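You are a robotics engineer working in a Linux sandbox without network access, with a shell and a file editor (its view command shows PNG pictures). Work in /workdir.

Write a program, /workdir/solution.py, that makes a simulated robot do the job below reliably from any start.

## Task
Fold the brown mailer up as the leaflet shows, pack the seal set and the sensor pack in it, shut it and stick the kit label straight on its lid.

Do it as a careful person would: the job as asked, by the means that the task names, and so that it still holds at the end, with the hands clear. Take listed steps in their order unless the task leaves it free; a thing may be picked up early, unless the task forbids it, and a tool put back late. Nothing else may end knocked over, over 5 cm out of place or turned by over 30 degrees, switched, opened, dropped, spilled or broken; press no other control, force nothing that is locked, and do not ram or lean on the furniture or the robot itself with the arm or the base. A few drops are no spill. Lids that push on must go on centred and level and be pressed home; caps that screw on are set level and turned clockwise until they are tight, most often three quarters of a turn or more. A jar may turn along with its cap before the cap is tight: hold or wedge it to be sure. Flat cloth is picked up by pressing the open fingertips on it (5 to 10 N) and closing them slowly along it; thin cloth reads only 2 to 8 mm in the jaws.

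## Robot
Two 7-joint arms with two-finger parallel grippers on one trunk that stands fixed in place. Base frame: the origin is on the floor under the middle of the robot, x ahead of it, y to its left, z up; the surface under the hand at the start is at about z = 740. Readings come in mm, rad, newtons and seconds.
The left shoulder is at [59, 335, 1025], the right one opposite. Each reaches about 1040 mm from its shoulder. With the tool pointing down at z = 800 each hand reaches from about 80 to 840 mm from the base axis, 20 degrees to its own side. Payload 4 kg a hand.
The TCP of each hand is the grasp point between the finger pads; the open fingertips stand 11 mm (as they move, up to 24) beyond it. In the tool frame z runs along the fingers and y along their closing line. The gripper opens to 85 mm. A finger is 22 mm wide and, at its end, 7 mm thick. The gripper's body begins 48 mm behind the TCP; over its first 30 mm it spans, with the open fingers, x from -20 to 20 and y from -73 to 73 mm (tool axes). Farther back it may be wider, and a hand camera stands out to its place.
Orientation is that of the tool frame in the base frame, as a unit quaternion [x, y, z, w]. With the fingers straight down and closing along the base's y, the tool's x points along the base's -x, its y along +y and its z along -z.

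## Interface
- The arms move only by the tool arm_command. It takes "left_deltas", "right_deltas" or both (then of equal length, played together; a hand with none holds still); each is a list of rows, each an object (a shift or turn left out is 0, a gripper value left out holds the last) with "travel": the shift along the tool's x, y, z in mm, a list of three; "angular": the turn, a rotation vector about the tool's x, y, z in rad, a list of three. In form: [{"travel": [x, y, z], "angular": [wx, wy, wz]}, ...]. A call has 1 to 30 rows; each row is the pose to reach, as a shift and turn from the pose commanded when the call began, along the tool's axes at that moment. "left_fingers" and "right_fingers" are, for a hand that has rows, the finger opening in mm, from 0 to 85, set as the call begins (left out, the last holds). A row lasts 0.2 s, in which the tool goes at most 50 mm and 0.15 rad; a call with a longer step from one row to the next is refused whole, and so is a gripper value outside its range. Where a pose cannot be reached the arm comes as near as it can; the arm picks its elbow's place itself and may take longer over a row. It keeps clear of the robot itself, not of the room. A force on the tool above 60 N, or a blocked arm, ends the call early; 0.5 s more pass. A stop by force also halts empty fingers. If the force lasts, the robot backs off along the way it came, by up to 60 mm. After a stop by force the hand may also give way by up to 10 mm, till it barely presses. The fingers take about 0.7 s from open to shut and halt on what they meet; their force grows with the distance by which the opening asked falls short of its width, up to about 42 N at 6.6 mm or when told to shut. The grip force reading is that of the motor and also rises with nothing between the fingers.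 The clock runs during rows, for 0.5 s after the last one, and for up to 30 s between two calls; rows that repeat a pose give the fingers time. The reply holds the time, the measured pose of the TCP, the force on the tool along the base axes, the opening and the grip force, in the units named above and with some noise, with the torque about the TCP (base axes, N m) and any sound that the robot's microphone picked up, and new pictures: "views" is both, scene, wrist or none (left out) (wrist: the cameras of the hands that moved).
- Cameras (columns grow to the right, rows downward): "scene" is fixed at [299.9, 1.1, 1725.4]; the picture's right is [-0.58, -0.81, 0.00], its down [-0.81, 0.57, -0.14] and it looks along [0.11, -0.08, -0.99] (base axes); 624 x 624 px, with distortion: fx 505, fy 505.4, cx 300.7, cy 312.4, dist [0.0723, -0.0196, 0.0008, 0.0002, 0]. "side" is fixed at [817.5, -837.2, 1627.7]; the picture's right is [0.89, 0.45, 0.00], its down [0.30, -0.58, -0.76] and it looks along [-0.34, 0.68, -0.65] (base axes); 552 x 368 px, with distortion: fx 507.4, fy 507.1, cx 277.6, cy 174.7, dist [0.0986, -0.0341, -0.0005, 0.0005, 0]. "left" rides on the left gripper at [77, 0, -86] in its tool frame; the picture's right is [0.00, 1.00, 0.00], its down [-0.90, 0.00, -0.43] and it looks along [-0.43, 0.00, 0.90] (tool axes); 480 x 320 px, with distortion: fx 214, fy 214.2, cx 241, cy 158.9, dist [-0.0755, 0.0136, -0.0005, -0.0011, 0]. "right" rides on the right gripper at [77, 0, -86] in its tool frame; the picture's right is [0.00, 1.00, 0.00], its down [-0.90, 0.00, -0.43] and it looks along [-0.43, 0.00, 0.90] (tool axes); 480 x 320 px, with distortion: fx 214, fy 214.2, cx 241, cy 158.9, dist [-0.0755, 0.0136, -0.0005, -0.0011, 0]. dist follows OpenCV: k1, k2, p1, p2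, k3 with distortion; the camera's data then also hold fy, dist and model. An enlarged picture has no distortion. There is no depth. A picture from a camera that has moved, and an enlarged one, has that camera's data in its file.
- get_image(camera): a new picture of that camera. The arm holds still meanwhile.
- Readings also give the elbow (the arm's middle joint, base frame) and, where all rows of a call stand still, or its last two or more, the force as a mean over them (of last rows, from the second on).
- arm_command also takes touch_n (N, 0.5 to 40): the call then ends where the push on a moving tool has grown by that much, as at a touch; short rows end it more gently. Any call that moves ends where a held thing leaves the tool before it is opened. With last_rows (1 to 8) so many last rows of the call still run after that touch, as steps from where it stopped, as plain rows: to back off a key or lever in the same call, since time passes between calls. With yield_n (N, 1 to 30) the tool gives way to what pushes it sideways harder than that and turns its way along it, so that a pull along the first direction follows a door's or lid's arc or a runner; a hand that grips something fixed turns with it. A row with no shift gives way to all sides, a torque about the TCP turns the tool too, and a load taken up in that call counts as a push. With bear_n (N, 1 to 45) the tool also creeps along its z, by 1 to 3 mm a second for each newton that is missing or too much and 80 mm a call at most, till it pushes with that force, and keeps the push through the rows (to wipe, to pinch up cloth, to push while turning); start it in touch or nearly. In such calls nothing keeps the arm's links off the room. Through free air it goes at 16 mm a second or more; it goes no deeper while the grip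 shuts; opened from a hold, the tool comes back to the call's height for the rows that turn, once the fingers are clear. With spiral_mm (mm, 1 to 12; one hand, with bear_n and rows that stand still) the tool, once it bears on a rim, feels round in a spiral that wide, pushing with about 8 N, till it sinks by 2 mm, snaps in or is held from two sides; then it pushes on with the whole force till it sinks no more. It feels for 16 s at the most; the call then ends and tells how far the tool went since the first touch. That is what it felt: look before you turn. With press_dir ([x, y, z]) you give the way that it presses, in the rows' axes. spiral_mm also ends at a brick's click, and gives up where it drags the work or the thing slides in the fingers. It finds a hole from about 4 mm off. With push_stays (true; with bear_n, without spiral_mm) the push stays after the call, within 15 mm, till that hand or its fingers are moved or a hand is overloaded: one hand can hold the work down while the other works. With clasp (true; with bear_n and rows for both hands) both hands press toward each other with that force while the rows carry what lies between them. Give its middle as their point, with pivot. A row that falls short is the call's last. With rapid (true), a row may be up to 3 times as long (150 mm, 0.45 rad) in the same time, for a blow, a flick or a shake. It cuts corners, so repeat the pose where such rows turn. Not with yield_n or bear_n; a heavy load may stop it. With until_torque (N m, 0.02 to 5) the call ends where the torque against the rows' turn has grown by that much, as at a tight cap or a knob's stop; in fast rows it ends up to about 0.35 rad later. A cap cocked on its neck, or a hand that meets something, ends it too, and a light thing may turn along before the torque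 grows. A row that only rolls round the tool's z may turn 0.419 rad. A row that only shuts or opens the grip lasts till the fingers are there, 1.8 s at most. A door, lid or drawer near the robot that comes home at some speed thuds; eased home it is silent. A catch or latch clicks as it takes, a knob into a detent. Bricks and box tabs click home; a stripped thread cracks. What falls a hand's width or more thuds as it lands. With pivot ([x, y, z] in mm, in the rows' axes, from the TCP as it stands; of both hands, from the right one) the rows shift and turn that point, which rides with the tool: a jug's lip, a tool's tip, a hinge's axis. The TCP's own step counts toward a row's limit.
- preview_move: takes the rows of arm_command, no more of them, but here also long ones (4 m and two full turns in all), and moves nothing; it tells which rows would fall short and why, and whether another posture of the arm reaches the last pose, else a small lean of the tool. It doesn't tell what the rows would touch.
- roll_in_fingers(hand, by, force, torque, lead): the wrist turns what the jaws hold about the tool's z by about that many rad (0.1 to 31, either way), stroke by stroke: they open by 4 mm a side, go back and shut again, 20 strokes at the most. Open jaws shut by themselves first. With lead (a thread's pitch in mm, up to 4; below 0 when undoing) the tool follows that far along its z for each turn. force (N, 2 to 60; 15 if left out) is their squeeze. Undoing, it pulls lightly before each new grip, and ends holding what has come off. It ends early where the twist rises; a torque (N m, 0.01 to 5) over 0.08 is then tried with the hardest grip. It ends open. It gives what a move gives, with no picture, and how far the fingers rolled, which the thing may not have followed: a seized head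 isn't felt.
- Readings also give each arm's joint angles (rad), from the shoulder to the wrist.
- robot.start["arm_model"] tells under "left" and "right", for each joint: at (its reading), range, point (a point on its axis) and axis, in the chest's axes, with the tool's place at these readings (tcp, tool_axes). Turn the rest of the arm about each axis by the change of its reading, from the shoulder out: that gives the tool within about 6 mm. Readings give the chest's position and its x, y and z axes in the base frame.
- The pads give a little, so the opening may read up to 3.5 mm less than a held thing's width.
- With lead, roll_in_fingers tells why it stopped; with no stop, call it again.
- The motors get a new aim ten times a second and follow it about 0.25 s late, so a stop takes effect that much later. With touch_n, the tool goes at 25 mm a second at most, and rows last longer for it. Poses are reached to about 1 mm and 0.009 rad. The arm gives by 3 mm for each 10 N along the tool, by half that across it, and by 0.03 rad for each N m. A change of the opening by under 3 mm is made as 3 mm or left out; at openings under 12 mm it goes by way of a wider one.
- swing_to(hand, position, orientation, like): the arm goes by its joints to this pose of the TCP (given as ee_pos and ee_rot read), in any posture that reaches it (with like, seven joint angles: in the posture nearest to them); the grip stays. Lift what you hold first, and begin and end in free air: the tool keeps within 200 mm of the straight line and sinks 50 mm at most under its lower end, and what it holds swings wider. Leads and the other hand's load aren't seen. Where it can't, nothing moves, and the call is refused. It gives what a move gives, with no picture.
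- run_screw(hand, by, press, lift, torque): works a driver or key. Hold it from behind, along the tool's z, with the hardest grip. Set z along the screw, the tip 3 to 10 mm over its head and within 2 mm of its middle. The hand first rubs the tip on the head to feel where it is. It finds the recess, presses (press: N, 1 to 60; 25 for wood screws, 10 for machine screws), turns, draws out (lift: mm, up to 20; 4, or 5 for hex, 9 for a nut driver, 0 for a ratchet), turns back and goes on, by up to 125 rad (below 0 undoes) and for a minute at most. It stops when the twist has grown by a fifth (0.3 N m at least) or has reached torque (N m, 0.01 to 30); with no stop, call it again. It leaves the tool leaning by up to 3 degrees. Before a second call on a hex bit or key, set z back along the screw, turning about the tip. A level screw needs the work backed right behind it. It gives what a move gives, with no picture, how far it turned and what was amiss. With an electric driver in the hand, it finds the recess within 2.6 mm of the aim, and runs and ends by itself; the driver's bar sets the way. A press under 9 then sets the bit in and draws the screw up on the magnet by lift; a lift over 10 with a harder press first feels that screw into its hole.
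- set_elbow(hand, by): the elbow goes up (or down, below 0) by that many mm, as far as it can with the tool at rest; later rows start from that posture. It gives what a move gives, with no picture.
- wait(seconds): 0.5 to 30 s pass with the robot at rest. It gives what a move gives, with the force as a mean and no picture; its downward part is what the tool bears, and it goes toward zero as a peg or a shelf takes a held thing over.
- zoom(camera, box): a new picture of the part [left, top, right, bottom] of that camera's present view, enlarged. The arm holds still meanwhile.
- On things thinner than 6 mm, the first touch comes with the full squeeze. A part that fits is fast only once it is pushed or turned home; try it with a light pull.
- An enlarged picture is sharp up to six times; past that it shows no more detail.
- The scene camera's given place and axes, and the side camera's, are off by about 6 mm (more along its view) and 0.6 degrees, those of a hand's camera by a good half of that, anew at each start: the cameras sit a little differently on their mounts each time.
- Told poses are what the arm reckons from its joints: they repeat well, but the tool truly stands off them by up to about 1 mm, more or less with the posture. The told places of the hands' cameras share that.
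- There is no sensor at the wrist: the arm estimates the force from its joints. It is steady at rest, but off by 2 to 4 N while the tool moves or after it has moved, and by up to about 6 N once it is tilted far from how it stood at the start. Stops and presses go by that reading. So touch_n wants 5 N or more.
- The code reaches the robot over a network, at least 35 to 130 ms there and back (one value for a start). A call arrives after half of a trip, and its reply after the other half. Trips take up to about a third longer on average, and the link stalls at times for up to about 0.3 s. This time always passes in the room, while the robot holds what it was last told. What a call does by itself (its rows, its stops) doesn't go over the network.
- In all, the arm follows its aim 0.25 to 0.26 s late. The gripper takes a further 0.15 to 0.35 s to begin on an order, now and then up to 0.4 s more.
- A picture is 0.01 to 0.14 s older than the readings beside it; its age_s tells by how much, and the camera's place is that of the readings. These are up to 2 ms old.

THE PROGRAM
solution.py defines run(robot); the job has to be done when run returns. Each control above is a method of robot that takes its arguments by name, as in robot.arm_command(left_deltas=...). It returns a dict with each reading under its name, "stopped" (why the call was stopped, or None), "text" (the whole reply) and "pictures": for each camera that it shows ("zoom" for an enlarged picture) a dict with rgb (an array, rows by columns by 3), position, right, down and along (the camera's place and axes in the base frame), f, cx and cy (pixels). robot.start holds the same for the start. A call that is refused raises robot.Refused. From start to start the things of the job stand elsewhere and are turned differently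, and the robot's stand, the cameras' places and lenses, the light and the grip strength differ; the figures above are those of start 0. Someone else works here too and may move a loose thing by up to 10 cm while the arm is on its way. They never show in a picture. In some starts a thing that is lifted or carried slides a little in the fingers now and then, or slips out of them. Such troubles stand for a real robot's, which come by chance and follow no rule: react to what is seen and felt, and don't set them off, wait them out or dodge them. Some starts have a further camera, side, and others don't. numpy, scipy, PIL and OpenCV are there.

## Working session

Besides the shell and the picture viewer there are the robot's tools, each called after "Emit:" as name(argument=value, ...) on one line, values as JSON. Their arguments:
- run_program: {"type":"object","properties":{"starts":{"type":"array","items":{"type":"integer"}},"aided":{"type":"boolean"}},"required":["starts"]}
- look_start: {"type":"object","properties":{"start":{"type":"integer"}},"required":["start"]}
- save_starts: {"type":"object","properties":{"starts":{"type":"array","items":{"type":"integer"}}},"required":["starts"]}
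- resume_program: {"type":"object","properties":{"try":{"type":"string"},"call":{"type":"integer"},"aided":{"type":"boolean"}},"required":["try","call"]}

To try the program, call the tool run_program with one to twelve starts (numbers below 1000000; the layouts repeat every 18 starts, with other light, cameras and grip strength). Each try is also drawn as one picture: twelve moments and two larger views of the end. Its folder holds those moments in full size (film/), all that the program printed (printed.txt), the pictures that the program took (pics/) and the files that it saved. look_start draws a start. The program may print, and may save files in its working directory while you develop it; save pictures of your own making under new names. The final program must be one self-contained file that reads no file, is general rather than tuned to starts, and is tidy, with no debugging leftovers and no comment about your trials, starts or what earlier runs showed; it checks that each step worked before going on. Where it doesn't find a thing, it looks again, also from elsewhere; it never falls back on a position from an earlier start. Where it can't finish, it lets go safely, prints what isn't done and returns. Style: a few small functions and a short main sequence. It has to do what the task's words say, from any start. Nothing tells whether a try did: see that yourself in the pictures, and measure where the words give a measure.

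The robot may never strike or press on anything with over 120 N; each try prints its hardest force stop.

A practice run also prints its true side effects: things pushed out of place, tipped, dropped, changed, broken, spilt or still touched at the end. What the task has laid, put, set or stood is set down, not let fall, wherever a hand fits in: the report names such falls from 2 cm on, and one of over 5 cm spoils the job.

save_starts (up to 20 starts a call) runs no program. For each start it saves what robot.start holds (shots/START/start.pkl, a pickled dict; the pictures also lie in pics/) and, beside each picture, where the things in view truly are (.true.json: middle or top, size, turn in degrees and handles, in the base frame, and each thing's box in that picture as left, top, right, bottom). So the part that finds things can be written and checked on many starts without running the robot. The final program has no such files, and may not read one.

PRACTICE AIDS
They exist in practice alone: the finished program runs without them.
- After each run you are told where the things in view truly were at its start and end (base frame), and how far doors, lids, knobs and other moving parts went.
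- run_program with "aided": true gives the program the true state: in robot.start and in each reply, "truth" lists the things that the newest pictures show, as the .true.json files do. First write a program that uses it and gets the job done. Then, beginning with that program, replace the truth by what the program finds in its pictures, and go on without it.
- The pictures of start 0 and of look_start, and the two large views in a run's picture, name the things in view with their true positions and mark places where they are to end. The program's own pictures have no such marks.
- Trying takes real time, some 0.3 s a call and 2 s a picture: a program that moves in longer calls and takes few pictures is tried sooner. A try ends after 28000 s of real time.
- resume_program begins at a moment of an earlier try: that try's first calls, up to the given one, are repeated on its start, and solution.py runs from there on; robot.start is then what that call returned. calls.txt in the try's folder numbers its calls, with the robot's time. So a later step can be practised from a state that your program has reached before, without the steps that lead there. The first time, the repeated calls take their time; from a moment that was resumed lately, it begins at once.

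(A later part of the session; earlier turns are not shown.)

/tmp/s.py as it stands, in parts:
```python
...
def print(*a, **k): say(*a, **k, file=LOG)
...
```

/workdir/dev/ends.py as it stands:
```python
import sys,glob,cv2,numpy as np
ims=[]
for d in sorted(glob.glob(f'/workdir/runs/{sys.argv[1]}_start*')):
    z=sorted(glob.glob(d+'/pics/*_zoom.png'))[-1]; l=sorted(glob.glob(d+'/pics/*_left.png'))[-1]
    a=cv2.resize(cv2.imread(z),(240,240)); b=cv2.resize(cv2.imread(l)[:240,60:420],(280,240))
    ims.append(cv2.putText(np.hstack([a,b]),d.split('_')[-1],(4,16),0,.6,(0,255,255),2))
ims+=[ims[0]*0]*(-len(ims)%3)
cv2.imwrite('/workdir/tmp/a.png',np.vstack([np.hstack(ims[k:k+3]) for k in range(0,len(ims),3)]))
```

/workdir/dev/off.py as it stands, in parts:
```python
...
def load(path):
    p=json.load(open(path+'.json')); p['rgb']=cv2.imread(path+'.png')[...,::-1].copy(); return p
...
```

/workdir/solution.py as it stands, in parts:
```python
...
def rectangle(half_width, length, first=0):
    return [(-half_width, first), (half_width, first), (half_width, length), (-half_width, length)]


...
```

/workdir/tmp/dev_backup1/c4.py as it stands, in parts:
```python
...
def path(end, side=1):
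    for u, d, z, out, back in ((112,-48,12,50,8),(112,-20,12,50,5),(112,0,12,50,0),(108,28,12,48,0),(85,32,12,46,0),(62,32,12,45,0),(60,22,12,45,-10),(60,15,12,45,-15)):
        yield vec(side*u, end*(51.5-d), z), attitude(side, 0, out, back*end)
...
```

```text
truly, parts that move: brown mailer left inner wall turns from 90 (shut) to 0 (open) degrees: -0 at the start, -0 to 108.6 on the way, 98.3 at the end; brown mailer left wall top turns from 90 (shut) to 0 (open) degrees: -0 at the start, -0.4 to 98.4 on the way, 80.8 at the end; brown mailer left back ear turns from 90 (shut) to 0 (open) degrees: 0 at the start, -44.7 to 171.8 on the way, 89.5 at the end; brown mailer left outer wall turns from 90 (shut) to 0 (open) degrees: -0 at the start, -3.5 to 90.4 on the way, 89.6 at the end; brown mailer left lid wing turns from 90 (shut) to 0 (open) degrees: 0 at the start, 0 to 172 on the way, 103.1 at the end; brown mailer left front ear turns from 90 (shut) to 0 (open) degrees: -0 at the start, -56.7 to 165.4 on the way, 89.4 at the end; brown mailer right back ear turns from 90 (shut) to 0 (open) degrees: 0 at the start, -44.7 to 172 on the way, 89.5 at the end; brown mailer right lid wing turns from 90 (shut) to 0 (open) degrees: 0 at the start, 0 to 172 on the way, 102.8 at the end

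start 168: the program ran to its end; ended at 958 s after 530 calls; force stops 0; side effects: none; picture: runs/097_start168/film.png
truly, at the start (base frame, mm): brown mailer middle [549.0, 11.0, 741.0], turned 105.0 degrees; seal set middle [328.0, 288.0, 748.0], turned -137.0 degrees; brown mailer inside top [545.0, 10.0, 743.0], turned 105.0 degrees; sensor pack middle [527.0, 354.0, 748.0], turned 108.0 degrees; kit label middle [507.0, -370.0, 815.0], turned -59.0 degrees; brown mailer left back ear middle [500.0, -112.0, 741.0], turned to 0.0 degrees (shut 90.0, open 0.0); brown mailer left wall top middle [586.0, -133.0, 741.0], turned to -0.0 degrees (shut 90.0, open 0.0); brown mailer left outer wall middle [578.0, -102.0, 741.0], turned to -0.0 degrees (shut 90.0, open 0.0); brown mailer left inner wall middle [594.0, -163.0, 741.0], turned to -0.0 degrees (shut 90.0, open 0.0); brown mailer left lid wing middle [420.0, -123.0, 741.0], turned to 0.0 degrees (shut 90.0, open 0.0); brown mailer back wall middle [472.0, -9.0, 741.0], turned to -0.0 degrees (shut 90.0, open 0.0); brown mailer left front ear middle [652.0, -73.0, 741.0], turned to -0.0 degrees (shut 90.0, open 0.0); label dispenser middle [580.0, -326.0, 797.0], turned -59.0 degrees; brown mailer lid middle [396.0, -28.0, 741.0], turned to -0.0 degrees (shut 90.0, open 0.0); brown mailer front wall middle [626.0, 31.0, 741.0], turned to 0.0 degrees (shut 90.0, open 0.0); brown mailer right inner wall middle [504.0, 186.0, 741.0], turned to -0.0 degrees (shut 90.0, open 0.0)
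truly, at the end (base frame, mm): brown mailer middle [424.0, 94.0, 741.0], turned -87.0 degrees; seal set middle [424.0, 65.0, 751.0], turned -176.0 degrees; sensor pack middle [422.0, 137.0, 751.0], turned 2.0 degrees; kit label middle [424.0, 72.0, 798.0], turned -88.0 degrees; brown mailer right wall top middle [428.0, 9.0, 799.0], turned to 74.7 degrees (shut 90.0, open 0.0); brown mailer left wall top middle [419.0, 179.0, 799.0], turned to 81.2 degrees (shut 90.0, open 0.0); brown mailer right outer wall middle [429.0, 5.0, 770.0], turned to 89.7 degrees (shut 90.0, open 0.0); brown mailer left outer wall middle [418.0, 182.0, 770.0], turned to 89.6 degrees (shut 90.0, open 0.0); brown mailer right inner wall middle [428.0, 12.0, 773.0], turned to 104.3 degrees (shut 90.0, open 0.0); brown mailer right front ear middle [399.0, 7.0, 769.0], turned to 89.5 degrees (shut 90.0, open 0.0); brown mailer left inner wall middle [419.0, 175.0, 772.0], turned to 98.0 degrees (shut 90.0, open 0.0); brown mailer right back ear middle [457.0, 10.0, 768.0], turned to 89.5 degrees (shut 90.0, open 0.0); brown mailer left back ear middle [447.0, 180.0, 768.0], turned to 89.5 degrees (shut 90.0, open 0.0); brown mailer left front ear middle [389.0, 177.0, 769.0], turned to 89.4 degrees (shut 90.0, open 0.0); brown mailer right lid wing middle [429.0, 21.0, 776.0], turned to 102.7 degrees (shut 90.0, open 0.0); brown mailer left lid wing middle [420.0, 166.0, 776.0], turned to 103.1 degrees (shut 90.0, open 0.0)
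truly, parts that move: brown mailer left back ear turns from 90 (shut) to 0 (open) degrees: 0 at the start, -42.6 to 169.6 on the way, 89.5 at the end; brown mailer left wall top turns from 90 (shut) to 0 (open) degrees: -0 at the start, -0.4 to 98.2 on the way, 81.2 at the end; brown mailer left outer wall turns from 90 (shut) to 0 (open) degrees: -0 at the start, -3.9 to 90.3 on the way, 89.6 at the end; brown mailer left inner wall turns from 90 (shut) to 0 (open) degrees: -0 at the start, -0 to 108.3 on the way, 98 at the end; brown mailer left lid wing turns from 90 (shut) to 0 (open) degrees: 0 at the start, 0 to 172 on the way, 103.1 at the end; brown mailer back wall turns from 90 (shut) to 0 (open) degrees: -0 at the start, -1.3 to 155 on the way, 91.2 at the end; brown mailer left front ear turns from 90 (shut) to 0 (open) degrees: -0 at the start, -48.7 to 163.8 on the way, 89.4 at the end; brown mailer lid turns from 90 (shut) to 0 (open) degrees: -0 at the start, -4 to 91.5 on the way, 91.5 at the end
```

```bash
cd /workdir/dev; python3 ends.py 097; cat ../runs/097_start*/printed.txt | head; python3 - <<'P'
import glob,json,os,numpy as np
for d in sorted(glob.glob('/workdir/runs/097_start*')):
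    out=[]
    for f in sorted(glob.glob(d+'/pics/*_left.json')):
        j=json.load(open(f)); p=j['position']; 
        if p[2]<740+215 and int(os.path.basename(f)[:3])<430: out.append('%s(%.0f,%.0f)'%(os.path.basename(f)[:3],p[0],p[1]))
    print(d[-3:],*out)
P
```

```text
152 028(676,288) 046(540,357) 352(560,423) 380(655,421)
153 031(593,269) 049(365,176) 348(556,395) 376(586,371) 404(556,492)
154 028(582,211) 046(566,177) 349(557,396) 377(562,493)
155 028(466,356) 046(435,202) 355(557,421) 383(655,406)
156 028(606,363) 046(562,234) 344(558,398) 372(560,494)
157 028(414,403) 046(582,418) 348(556,472) 376(652,407)
158 028(438,353) 046(672,147) 334(559,395) 354(575,497) 382(655,396)
159 028(403,388) 046(706,243) 359(560,394) 387(654,395)
160 028(656,503) 043(619,510) 061(791,384) 350(576,464) 378(557,560)
161 028(377,528) 046(595,399) 344(556,505) 372(556,603)
162 028(648,206) 046(530,224) 365(558,395) 393(655,396)
168 028(405,353) 046(507,426) 419(635,402)
```

View /workdir/tmp/a.png

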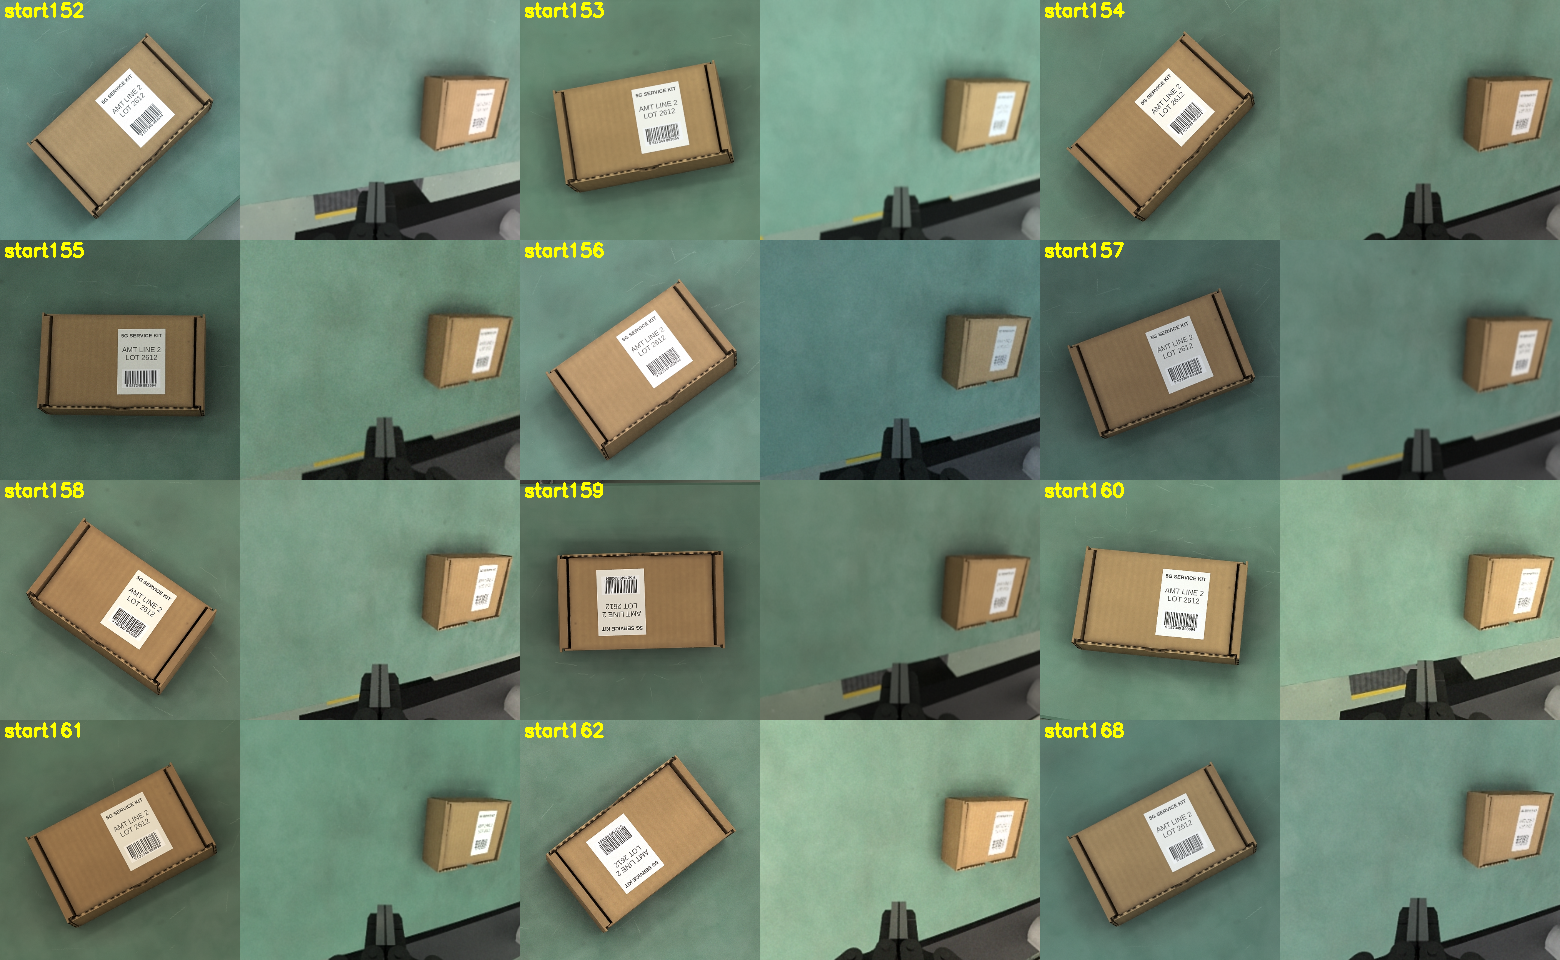

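```bash
cd /workdir; md5sum solution.py dev/final_1.py; wc -l solution.py; python3 -m py_compile solution.py && echo compiled; grep -nE "open\(|pickle|truth|imwrite|\.save\(|np\.load|start ?[0-9]" solution.py; ls -d runs/097*; for s in 153 158 160; do echo "== $s"; ls runs/097_start$s; cat runs/097_start$s/printed.txt | head -30; done
```

```text
991161367adefbc6fdce814d0a4a85de  solution.py
991161367adefbc6fdce814d0a4a85de  dev/final_1.py
1333 solution.py
compiled
runs/097_start152
runs/097_start153
runs/097_start154
runs/097_start155
runs/097_start156
runs/097_start157
runs/097_start158
runs/097_start159
runs/097_start160
runs/097_start161
runs/097_start162
runs/097_start168
== 153
calls.txt
film
film.png
pics
printed.txt
solution.py
== 158
calls.txt
film
film.png
pics
printed.txt
solution.py
== 160
calls.txt
film
film.png
pics
printed.txt
solution.py
```

```bash
cd /workdir; for s in 153:340:385 158:326:362 160:22:52; do IFS=: read a b c <<< "$s"; echo "== $a"; sed -n "${b},${c}p" runs/097_start$a/calls.txt | cut -c1-220; ls runs/097_start$a/pics | grep png | awk -F_ -v b=$b -v c=$c '$1+0>=b-8 && $1+0<=c+8' | tr '\n' ' '; echo; done
```

```text
== 153
340 599.4 s zoom
341 599.5 s get_image
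342 602.9 s arm_command
343 606.1 s arm_command
344 607.8 s arm_command
345 609.1 s arm_command
346 611.5 s arm_command
347 614.1 s swing_to
348 614.1 s zoom
349 614.2 s get_image
350 614.2 s get_image
351 617.3 s arm_command
352 617.3 s get_image
353 620.4 s arm_command
354 623.3 s swing_to
355 623.3 s zoom
356 623.4 s get_image
357 623.5 s get_image
358 625.5 s arm_command
359 625.5 s get_image
360 625.6 s get_image
361 628.4 s arm_command
362 628.4 s get_image
363 630.4 s arm_command
364 631.9 s arm_command
365 634.3 s arm_command
366 638.0 s arm_command
367 638.1 s zoom
368 638.1 s get_image
369 641.4 s arm_command
370 644.5 s arm_command
371 646.3 s arm_command
372 647.4 s arm_command
373 649.9 s arm_command
374 652.4 s arm_command
375 662.0 s swing_to
376 665.2 s swing_to
377 665.3 s zoom
378 665.4 s get_image
379 665.4 s get_image
380 668.6 s arm_command
381 668.6 s get_image
382 671.8 s arm_command
383 674.7 s swing_to
384 677.8 s arm_command
385 677.9 s zoom
338_zoom.png 339_left.png 340_right.png 341_zoom.png 342_left.png 343_right.png 345_scene.png 346_left.png 348_left.png 353_zoom.png 354_right.png 361_zoom.png 362_left.png 363_right.png 366_left.png 369_zoom.png 370_left.png 371_right.png 373_scene.png 374_left.png 376_left.png 381_zoom.png 382_right.png 389_zoom.png 390_left.png 391_right.png 393_left.png 
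== 158
326 609.1 s arm_command
327 612.0 s swing_to
328 612.1 s zoom
329 612.2 s get_image
330 612.3 s get_image
331 616.3 s arm_command
332 616.4 s get_image
333 619.6 s arm_command
334 622.5 s swing_to
335 622.6 s zoom
336 622.7 s get_image
337 622.8 s get_image
338 625.0 s arm_command
339 625.1 s get_image
340 625.3 s get_image
341 628.0 s arm_command
342 628.0 s get_image
343 630.2 s arm_command
344 632.0 s arm_command
345 634.2 s arm_command
346 637.6 s arm_command
347 637.7 s zoom
348 637.8 s get_image
349 641.6 s arm_command
350 644.8 s arm_command
351 646.6 s arm_command
352 648.7 s arm_command
353 651.1 s arm_command
354 656.5 s swing_to
355 656.6 s zoom
356 656.7 s get_image
357 656.8 s get_image
358 660.0 s arm_command
359 660.1 s get_image
360 663.3 s arm_command
361 666.2 s swing_to
362 669.4 s arm_command
324_zoom.png 325_left.png 326_right.png 327_zoom.png 328_left.png 329_right.png 331_scene.png 332_left.png 334_left.png 340_zoom.png 341_left.png 342_right.png 344_left.png 347_zoom.png 348_left.png 349_right.png 351_scene.png 352_left.png 354_left.png 359_zoom.png 360_right.png 367_zoom.png 368_left.png 369_right.png 
== 160
22 41.3 s get_image
23 41.4 s get_image
24 44.3 s arm_command
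25 44.3 s get_image
26 46.3 s arm_command
27 48.1 s arm_command
28 50.5 s arm_command
29 52.8 s arm_command
30 54.0 s arm_command
31 55.8 s arm_command
32 57.2 s arm_command
33 59.1 s arm_command
34 59.2 s get_image
35 59.3 s get_image
36 62.1 s arm_command
37 62.2 s get_image
38 64.2 s arm_command
39 65.9 s arm_command
40 68.3 s arm_command
41 70.1 s arm_command
42 71.2 s arm_command
43 73.2 s arm_command
44 74.6 s arm_command
45 76.7 s arm_command
46 76.8 s get_image
47 76.9 s get_image
48 78.1 s arm_command
49 78.2 s get_image
50 78.3 s get_image
51 81.5 s arm_command
52 81.6 s get_image
014_left.png 015_right.png 018_scene.png 019_left.png 020_right.png 021_zoom.png 022_zoom.png 025_scene.png 026_left.png 028_left.png 040_scene.png 041_left.png 043_left.png 055_scene.png 056_left.png 058_scene.png 059_left.png 
```

```bash
cd /workdir; cat > /tmp/sheet.py <<'E'
from PIL import Image, ImageDraw
import sys
def sheet(s, names, out):
    W,H=480,320
    cols=4
    rows=(len(names)+cols-1)//cols
    im=Image.new('RGB',(W*cols,H*rows))
    for i,n in enumerate(names):
        p=Image.open(f'runs/097_start{s}/pics/{n}.png').convert('RGB')
        p.thumbnail((W,H))
        d=ImageDraw.Draw(p); d.rectangle((0,0,130,14),fill=(0,0,0)); d.text((2,2),f'{s} {n}',fill=(255,255,0))
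        im.paste(p,((i%cols)*W,(i//cols)*H))
    im.save(out)
sheet(153,['345_scene','348_left','353_zoom','354_right','361_zoom','362_left','363_right','366_left','369_zoom','373_scene','374_left','376_left'],'/tmp/s153.png')
sheet(158,['331_scene','334_left','340_zoom','341_left','342_right','344_left','347_zoom','348_left','349_right','351_scene','352_left','354_left'],'/tmp/s158.png')
sheet(160,['025_scene','026_left','028_left','040_scene','041_left','043_left','055_scene','056_left'],'/tmp/s160.png')
E
python3 /tmp/sheet.py; grep -n "^def " solution.py | sed -n 1,200p | cut -c1-110 | tail -50
```

```text
672:def close_in(arms, eyes, pack, place, lean):
686:def pick(arms, eyes, pack, place, lean, depth):
702:def set_aside(arms, eyes, pack, spot):
720:def make_room(arms, eyes):
747:def hold_down(arms, mailer, side, point, tool, opening=0):
756:def hold_side(arms, mailer, side):
761:def withdraw(arms, mailer, *sides):
766:def lift_edge(arms, box, side, tool, opening, edge, outward, length, bite, angle):
780:def fold_front(arms, mailer, place):
802:def lift_back(arms, mailer):
812:def push_back_over(arms, box):
823:def fold_back(arms, mailer, place):
838:def fold_ear(arms, box, side, end):
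853:def fold_ears(arms, mailer, place, side):
867:def square_walls(arms, mailer, place):
885:def grip_front(arms, mailer, place, side):
898:def free_front(arms, box, side):
905:def bring(arms, mailer, place):
916:def beside(box, side, s, z, opening, finger, out, back):
922:def curl_side(arms, mailer, side):
948:def over_wall(box, side, v, z, back, opening):
953:def press_tab(arms, box, side):
967:def lock_side(arms, mailer, side):
987:def lean_lid_back(arms, box, side):
993:def roll_side(arms, mailer, place, side):
1011:def inside(box, place):
1016:def see_inside(arms, mailer, pack):
1025:def rake(arms, box, side, out, start, *way):
1038:def shift_inside(arms, mailer, place):
1047:def lies_well(box, pack, place):
1053:def lay_in(arms, mailer, pack, place, out):
1073:def pack_in(arms, mailer, station, pack, out):
1099:def slope(angle):
1104:def corner(tool, toward):
1109:def astride(box, side, u, up, ahead, opening):
1115:def free_wing(arms, box, side):
1120:def pinch_wing(arms, box, side):
1134:def bend_tuck(arms, box):
1144:def grip_lid(arms, mailer):
1159:def fold_lid(arms, mailer, place):
1180:def shut_lid(arms, mailer, place):
1213:def see_label(arms, eyes, label):
1224:def take_label(arms, label):
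1238:def on_lid(frame, u, v, z, opening=0):
1243:def see_on_lid(eyes, thing, box, askew):
1252:def lay_label(arms, eyes, goal, skew):
1273:def label_on_lid(arms, mailer):
1279:def bring_label(arms, mailer, dispenser):
1289:def stick_label(arms, mailer, dispenser):
1323:def run(robot):
```

View /tmp/s153.png

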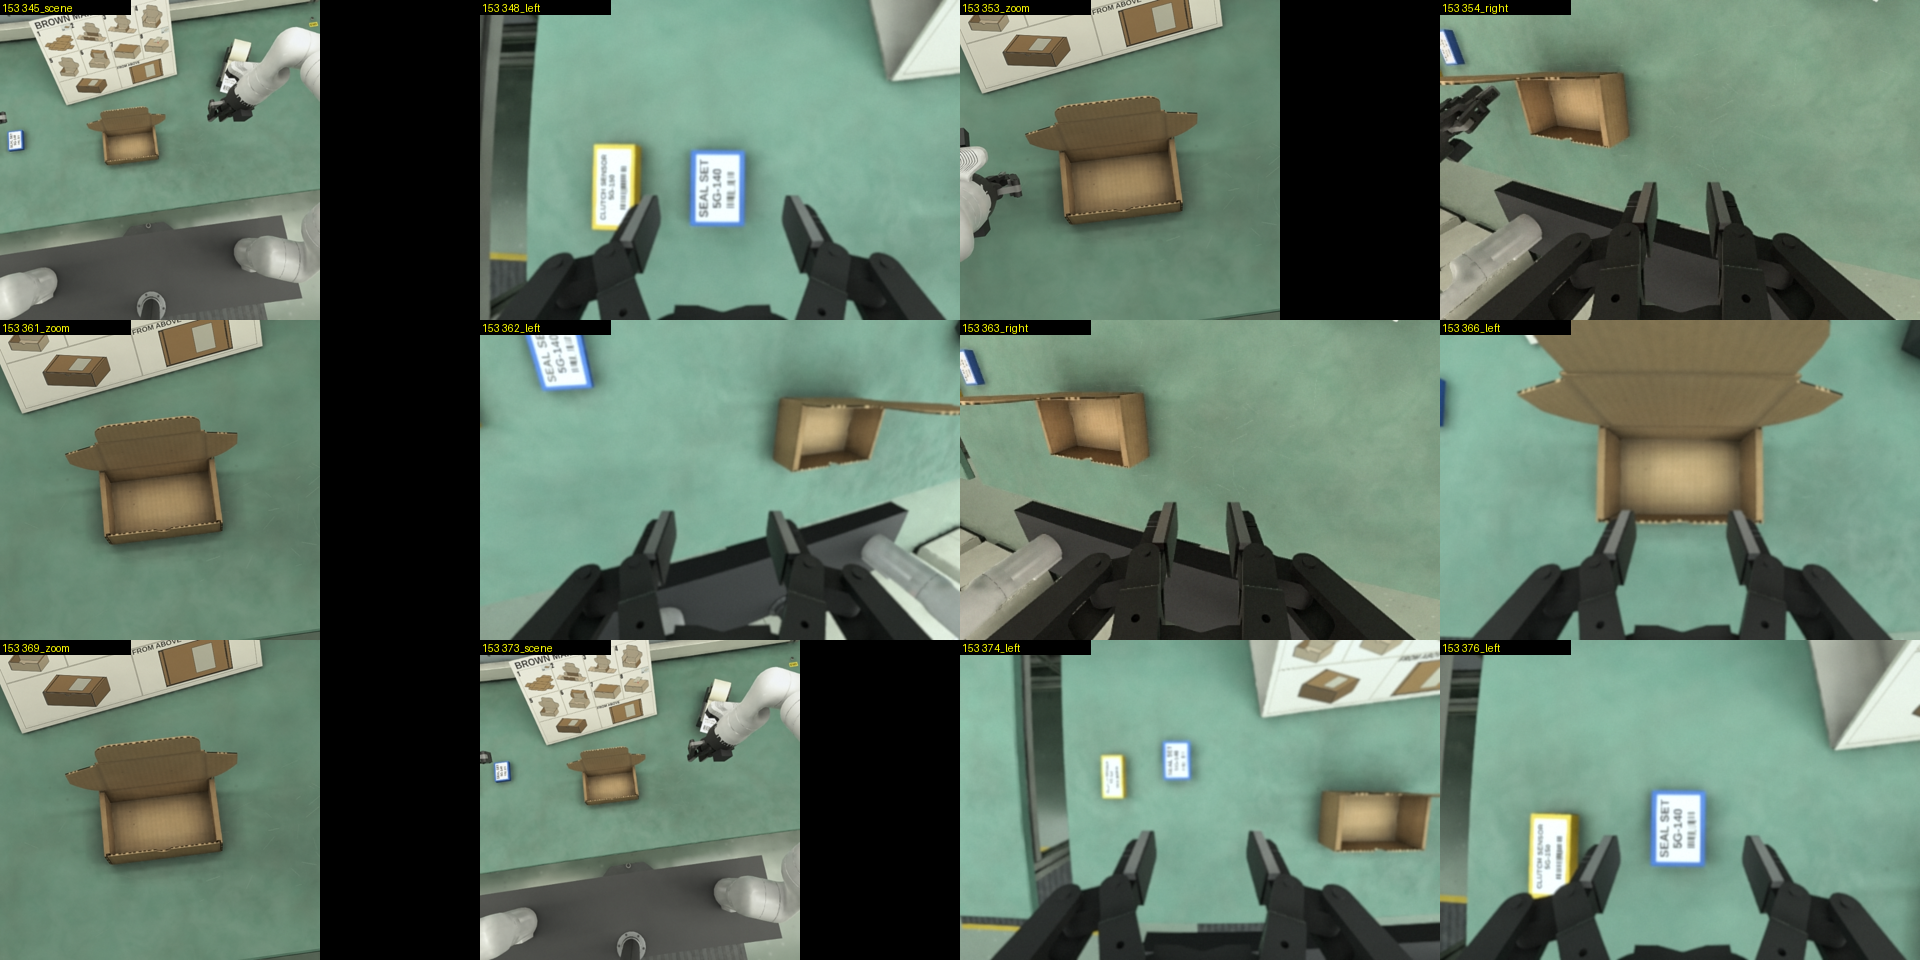

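View /tmp/s158.png

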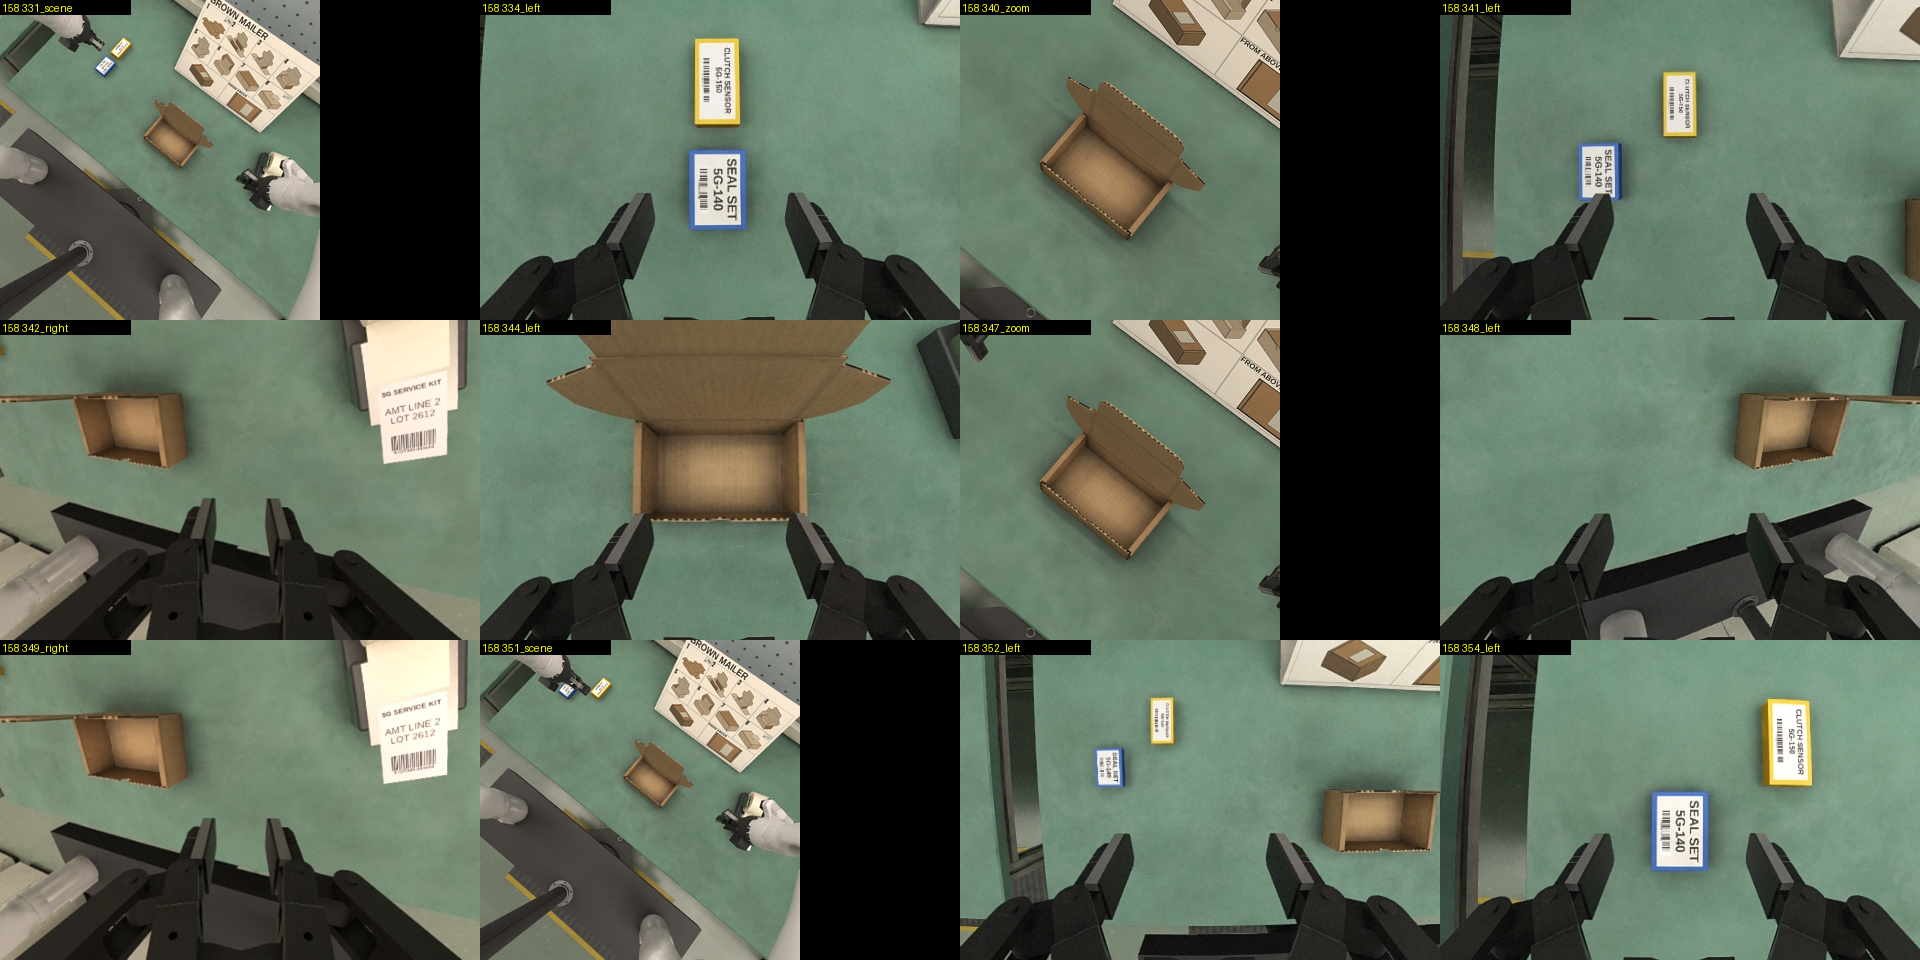

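View /tmp/s160.png

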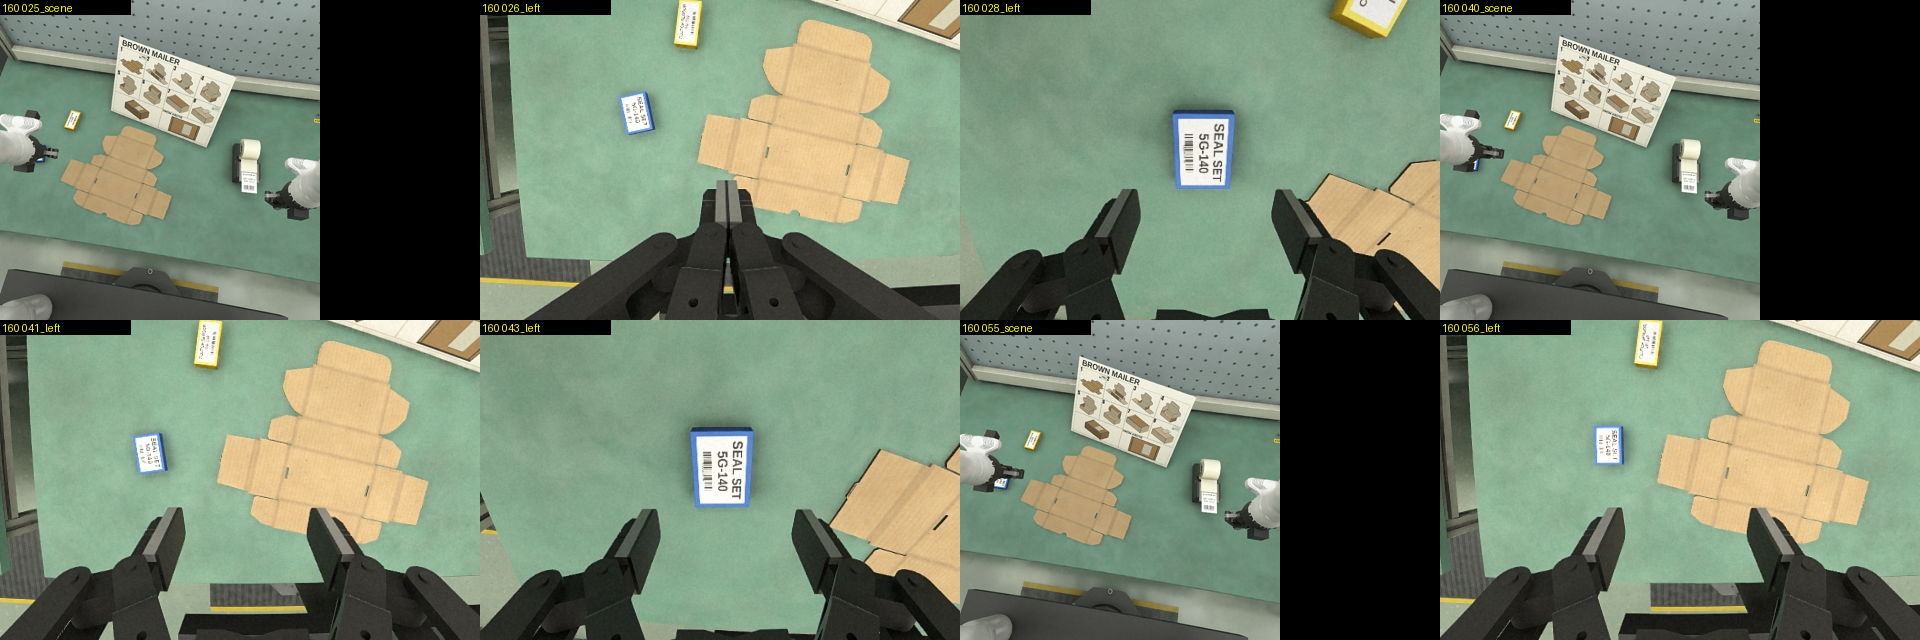

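```bash
cd /workdir; sed -n 672,745p solution.py; sed -n 1053,1098p solution.py
```

```text
def close_in(arms, eyes, pack, place, lean):
    """Brings the left hand over a pack, following it if it has moved. Returns where it lies, or None."""
    for _ in range(3):
        aim = hand_side(place)
        arms.move({LEFT: [over_pack(aim, pack, z, lean) for z in (150, 80, 80)]}, fingers={LEFT: pack.width + 25})
        place = eyes.find(pack, [eyes.take("left")], aim, 150)
        if place and place.distance(aim) < 25 and abs(wrap(place.yaw - aim.yaw, 180)) < 15:
            return Frame(place.x, place.y, aim.yaw + wrap(place.yaw - aim.yaw, 180))
        arms.rise(70, LEFT)
        if place is None:
            break
    return None


def pick(arms, eyes, pack, place, lean, depth):
    """Grips a pack across its width with the left hand, with the fingertips at this height.
    Returns where it lay, or None if it wasn't caught."""
    place = close_in(arms, eyes, pack, place, lean)
    if place is None:
        return None
    at = lambda z: over_pack(place, pack, z, lean)
    arms.move({LEFT: [at(80), at(32)]}, step=20)
    astride_it = arms.move({LEFT: at(depth)}, step=5, touch_n=12)
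    if astride_it and abs(arms.grip(LEFT, pack.width - 5, 6) - pack.width + 1) < 3:
        return place
    arms.grip(LEFT, pack.width + 25)
    arms.move({LEFT: at(150)})
    return None


def set_aside(arms, eyes, pack, spot):
    """Tells whether a pack lies square at a spot beside the work; if not, carries it there, low over the table."""
    place = hand_side(look_around(arms, eyes, pack, LEFT))
    if place.distance(spot) < 25 and abs(wrap(place.yaw - spot.yaw, 180)) < 15:
        return True
    reach = lambda frame, lean: spare_reach(LEFT, over_pack(frame, pack, 10, lean))
    lean = max((0, -12, 12, -24, 24), key=lambda lean: min(reach(place, lean), reach(spot, lean), 60))
    depth = 4 + 11 * abs(sin(lean))
    place = pick(arms, eyes, pack, place, lean, depth)
    if place:
        way = [over_pack(frame, pack, depth + z, lean) for frame, z in ((place, 36), (spot, 36), (spot, 12))]
        if arms.move({LEFT: way}, step=22, carrying=True):
            arms.move({LEFT: over_pack(spot, pack, depth, lean)}, step=5, carrying=True, touch_n=12)
        arms.grip(LEFT, pack.width + 20, 4)
        arms.rise(130, LEFT)
    return False


def make_room(arms, eyes):
    """Plans where to work and moves the packs out of the way. Returns the mailer and the places."""
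    mailer, pictures = survey(arms, eyes)
    find = lambda thing, side: eyes.find(thing, pictures[-6:], MIDDLE, 650) or look_around(arms, eyes, thing, side)
    packs = {pack: find(pack, LEFT) for pack in (SEAL_SET, SENSOR_PACK)}
    box, blank, label = mailer.look(), mailer_shape({}), find(LABEL, RIGHT)
    table = Table(eyes, pictures, [(box, blank)] + [(packs[pack], pack.bodies) for pack in packs], label)
    places = {name: table.room(*needs) for name, needs in PLACES.items()}
    if abs(wrap(box.yaw + 90)) < 50:
        places["turn"] = places["front"]
    for place in (box, *places.values()):
        table.take(place, [slab(rectangle(215, 260, -110), 0, 0)], 10)
    for pack, other in ((SEAL_SET, SENSOR_PACK), (SENSOR_PACK, SEAL_SET)):
        spare = table.taken
        table.take(packs[other], other.bodies)
        packs[pack] = table.room(540, 380, 510, (-70, 70, -60, 60))
        table.taken = spare
        insist(f"set the {pack.name} aside", set_aside, arms, eyes, pack, packs[pack])
    return mailer, dict(places, label=label)


# ---------------------------------------------------------------- folding the walls

FRONT, BACK = -1, 1
END = {FRONT: "front", BACK: "back"}

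def lay_in(arms, mailer, pack, place, out):
    """Lays a pack in the mailer's free half, so far from the middle, with the hand tilted away from the wall."""
    place = pick(arms, mailer.eyes, pack, place, -28, 9)
    if place is None:
        return
    tool, tilt = attitude(LEFT, 0, 0, -28), turn(V, -16 * mailer.free_half)
    carry = lambda *point, frame=None: (frame or mailer.frame).pose(vec(*point), tool, pack.width)
    floor = vec(mailer.free_half * out, 0, CARD + pack.width / 2 * sin(16))
    put = lambda z, v: mailer.frame.pose(floor + v * V + tilt @ UP * (9 + z), tilt @ tool, pack.width)
    if arms.move({LEFT: [carry(0, 0, 45, frame=place), carry(-205, 25, 45)]}, step=22, carrying=True):
        mailer.look(hands=[RIGHT])
        way = [carry(-160, -4, 82), carry(-60, -4, 82), put(66, -4), put(55, -2)]
        if arms.move({LEFT: way}, step=22, carrying=True):
            arms.move({LEFT: [put(30, 0), put(0, 3)]}, step=5, carrying=True, touch_n=12)
    arms.grip(LEFT, pack.width + 7, 4)
    position, axes = arms.aim[LEFT]
    arms.move({LEFT: [(position + mailer.frame.axes @ tilt @ by, axes) for by in (vec(0, -5, 25), vec(0, -25, 90))]})
    park(arms, mailer.frame, LEFT)


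def pack_in(arms, mailer, station, pack, out):
    """Brings a pack into the mailer from wherever it lies or has fallen. Tells whether it is in."""
    box, place = bring(arms, mailer, station), look_around(arms, mailer.eyes, pack, LEFT)
    u, v, _ = box.local(place.origin)
    if not inside(box, place):
        if -165 < u < 0 and abs(v) < 110:
            rake(arms, box, LEFT, 15, (u, v), (-210, v))
            place = look_around(arms, mailer.eyes, pack, LEFT)
        lay_in(arms, mailer, pack, place, out)
    for _ in range(3):
        place = see_inside(arms, mailer, pack)
        if place is None:
            return False
        mailer.free_half = LEFT if mailer.frame.local(place.origin)[0] >= 0 else RIGHT
        if lies_well(mailer.frame, pack, place):
            break
        shift_inside(arms, mailer, place)
    return True


# ---------------------------------------------------------------- shutting the lid

HINGE = vec(0, 51.5, 58.5)
LID = 99.7
```

```bash
cd /workdir; for s in 153:334:352 158:312:334 160:12:34; do IFS=: read a b c <<< "$s"; echo "== $a"; sed -n "${b},${c}p" runs/097_start$a/calls.txt | tr '\n' ';'; echo; ls runs/097_start$a/film | tr '\n' ' '; echo; done
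```

```text
== 153
334 590.5 s arm_command;335 590.6 s get_image;336 592.5 s arm_command;337 594.2 s arm_command;338 596.6 s arm_command;339 599.4 s arm_command;340 599.4 s zoom;341 599.5 s get_image;342 602.9 s arm_command;343 606.1 s arm_command;344 607.8 s arm_command;345 609.1 s arm_command;346 611.5 s arm_command;347 614.1 s swing_to;348 614.1 s zoom;349 614.2 s get_image;350 614.2 s get_image;351 617.3 s arm_command;352 617.3 s get_image;
00_0s.png 01_36s.png 02_65s.png 03_103s.png 04_152s.png 05_218s.png 06_349s.png 07_488s.png 08_580s.png 09_626s.png 10_776s.png 11_866s.png 
== 158
312 582.4 s get_image;313 582.5 s get_image;314 585.5 s arm_command;315 585.6 s get_image;316 587.6 s arm_command;317 589.2 s arm_command;318 591.6 s arm_command;319 595.4 s arm_command;320 595.5 s zoom;321 595.7 s get_image;322 599.5 s arm_command;323 602.7 s arm_command;324 604.5 s arm_command;325 606.0 s arm_command;326 609.1 s arm_command;327 612.0 s swing_to;328 612.1 s zoom;329 612.2 s get_image;330 612.3 s get_image;331 616.3 s arm_command;332 616.4 s get_image;333 619.6 s arm_command;334 622.5 s swing_to;
00_0s.png 01_37s.png 02_60s.png 03_99s.png 04_148s.png 05_215s.png 06_308s.png 07_437s.png 08_582s.png 09_660s.png 10_772s.png 11_869s.png 
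== 160
12 28.1 s get_image;13 28.2 s get_image;14 30.2 s arm_command;15 30.9 s arm_command;16 31.0 s get_image;17 31.1 s get_image;18 31.2 s get_image;19 31.8 s zoom;20 38.1 s zoom;21 41.3 s arm_command;22 41.3 s get_image;23 41.4 s get_image;24 44.3 s arm_command;25 44.3 s get_image;26 46.3 s arm_command;27 48.1 s arm_command;28 50.5 s arm_command;29 52.8 s arm_command;30 54.0 s arm_command;31 55.8 s arm_command;32 57.2 s arm_command;33 59.1 s arm_command;34 59.2 s get_image;
00_0s.png 01_38s.png 02_77s.png 03_98s.png 04_145s.png 05_201s.png 06_320s.png 07_444s.png 08_559s.png 09_603s.png 10_747s.png 11_844s.png 
```

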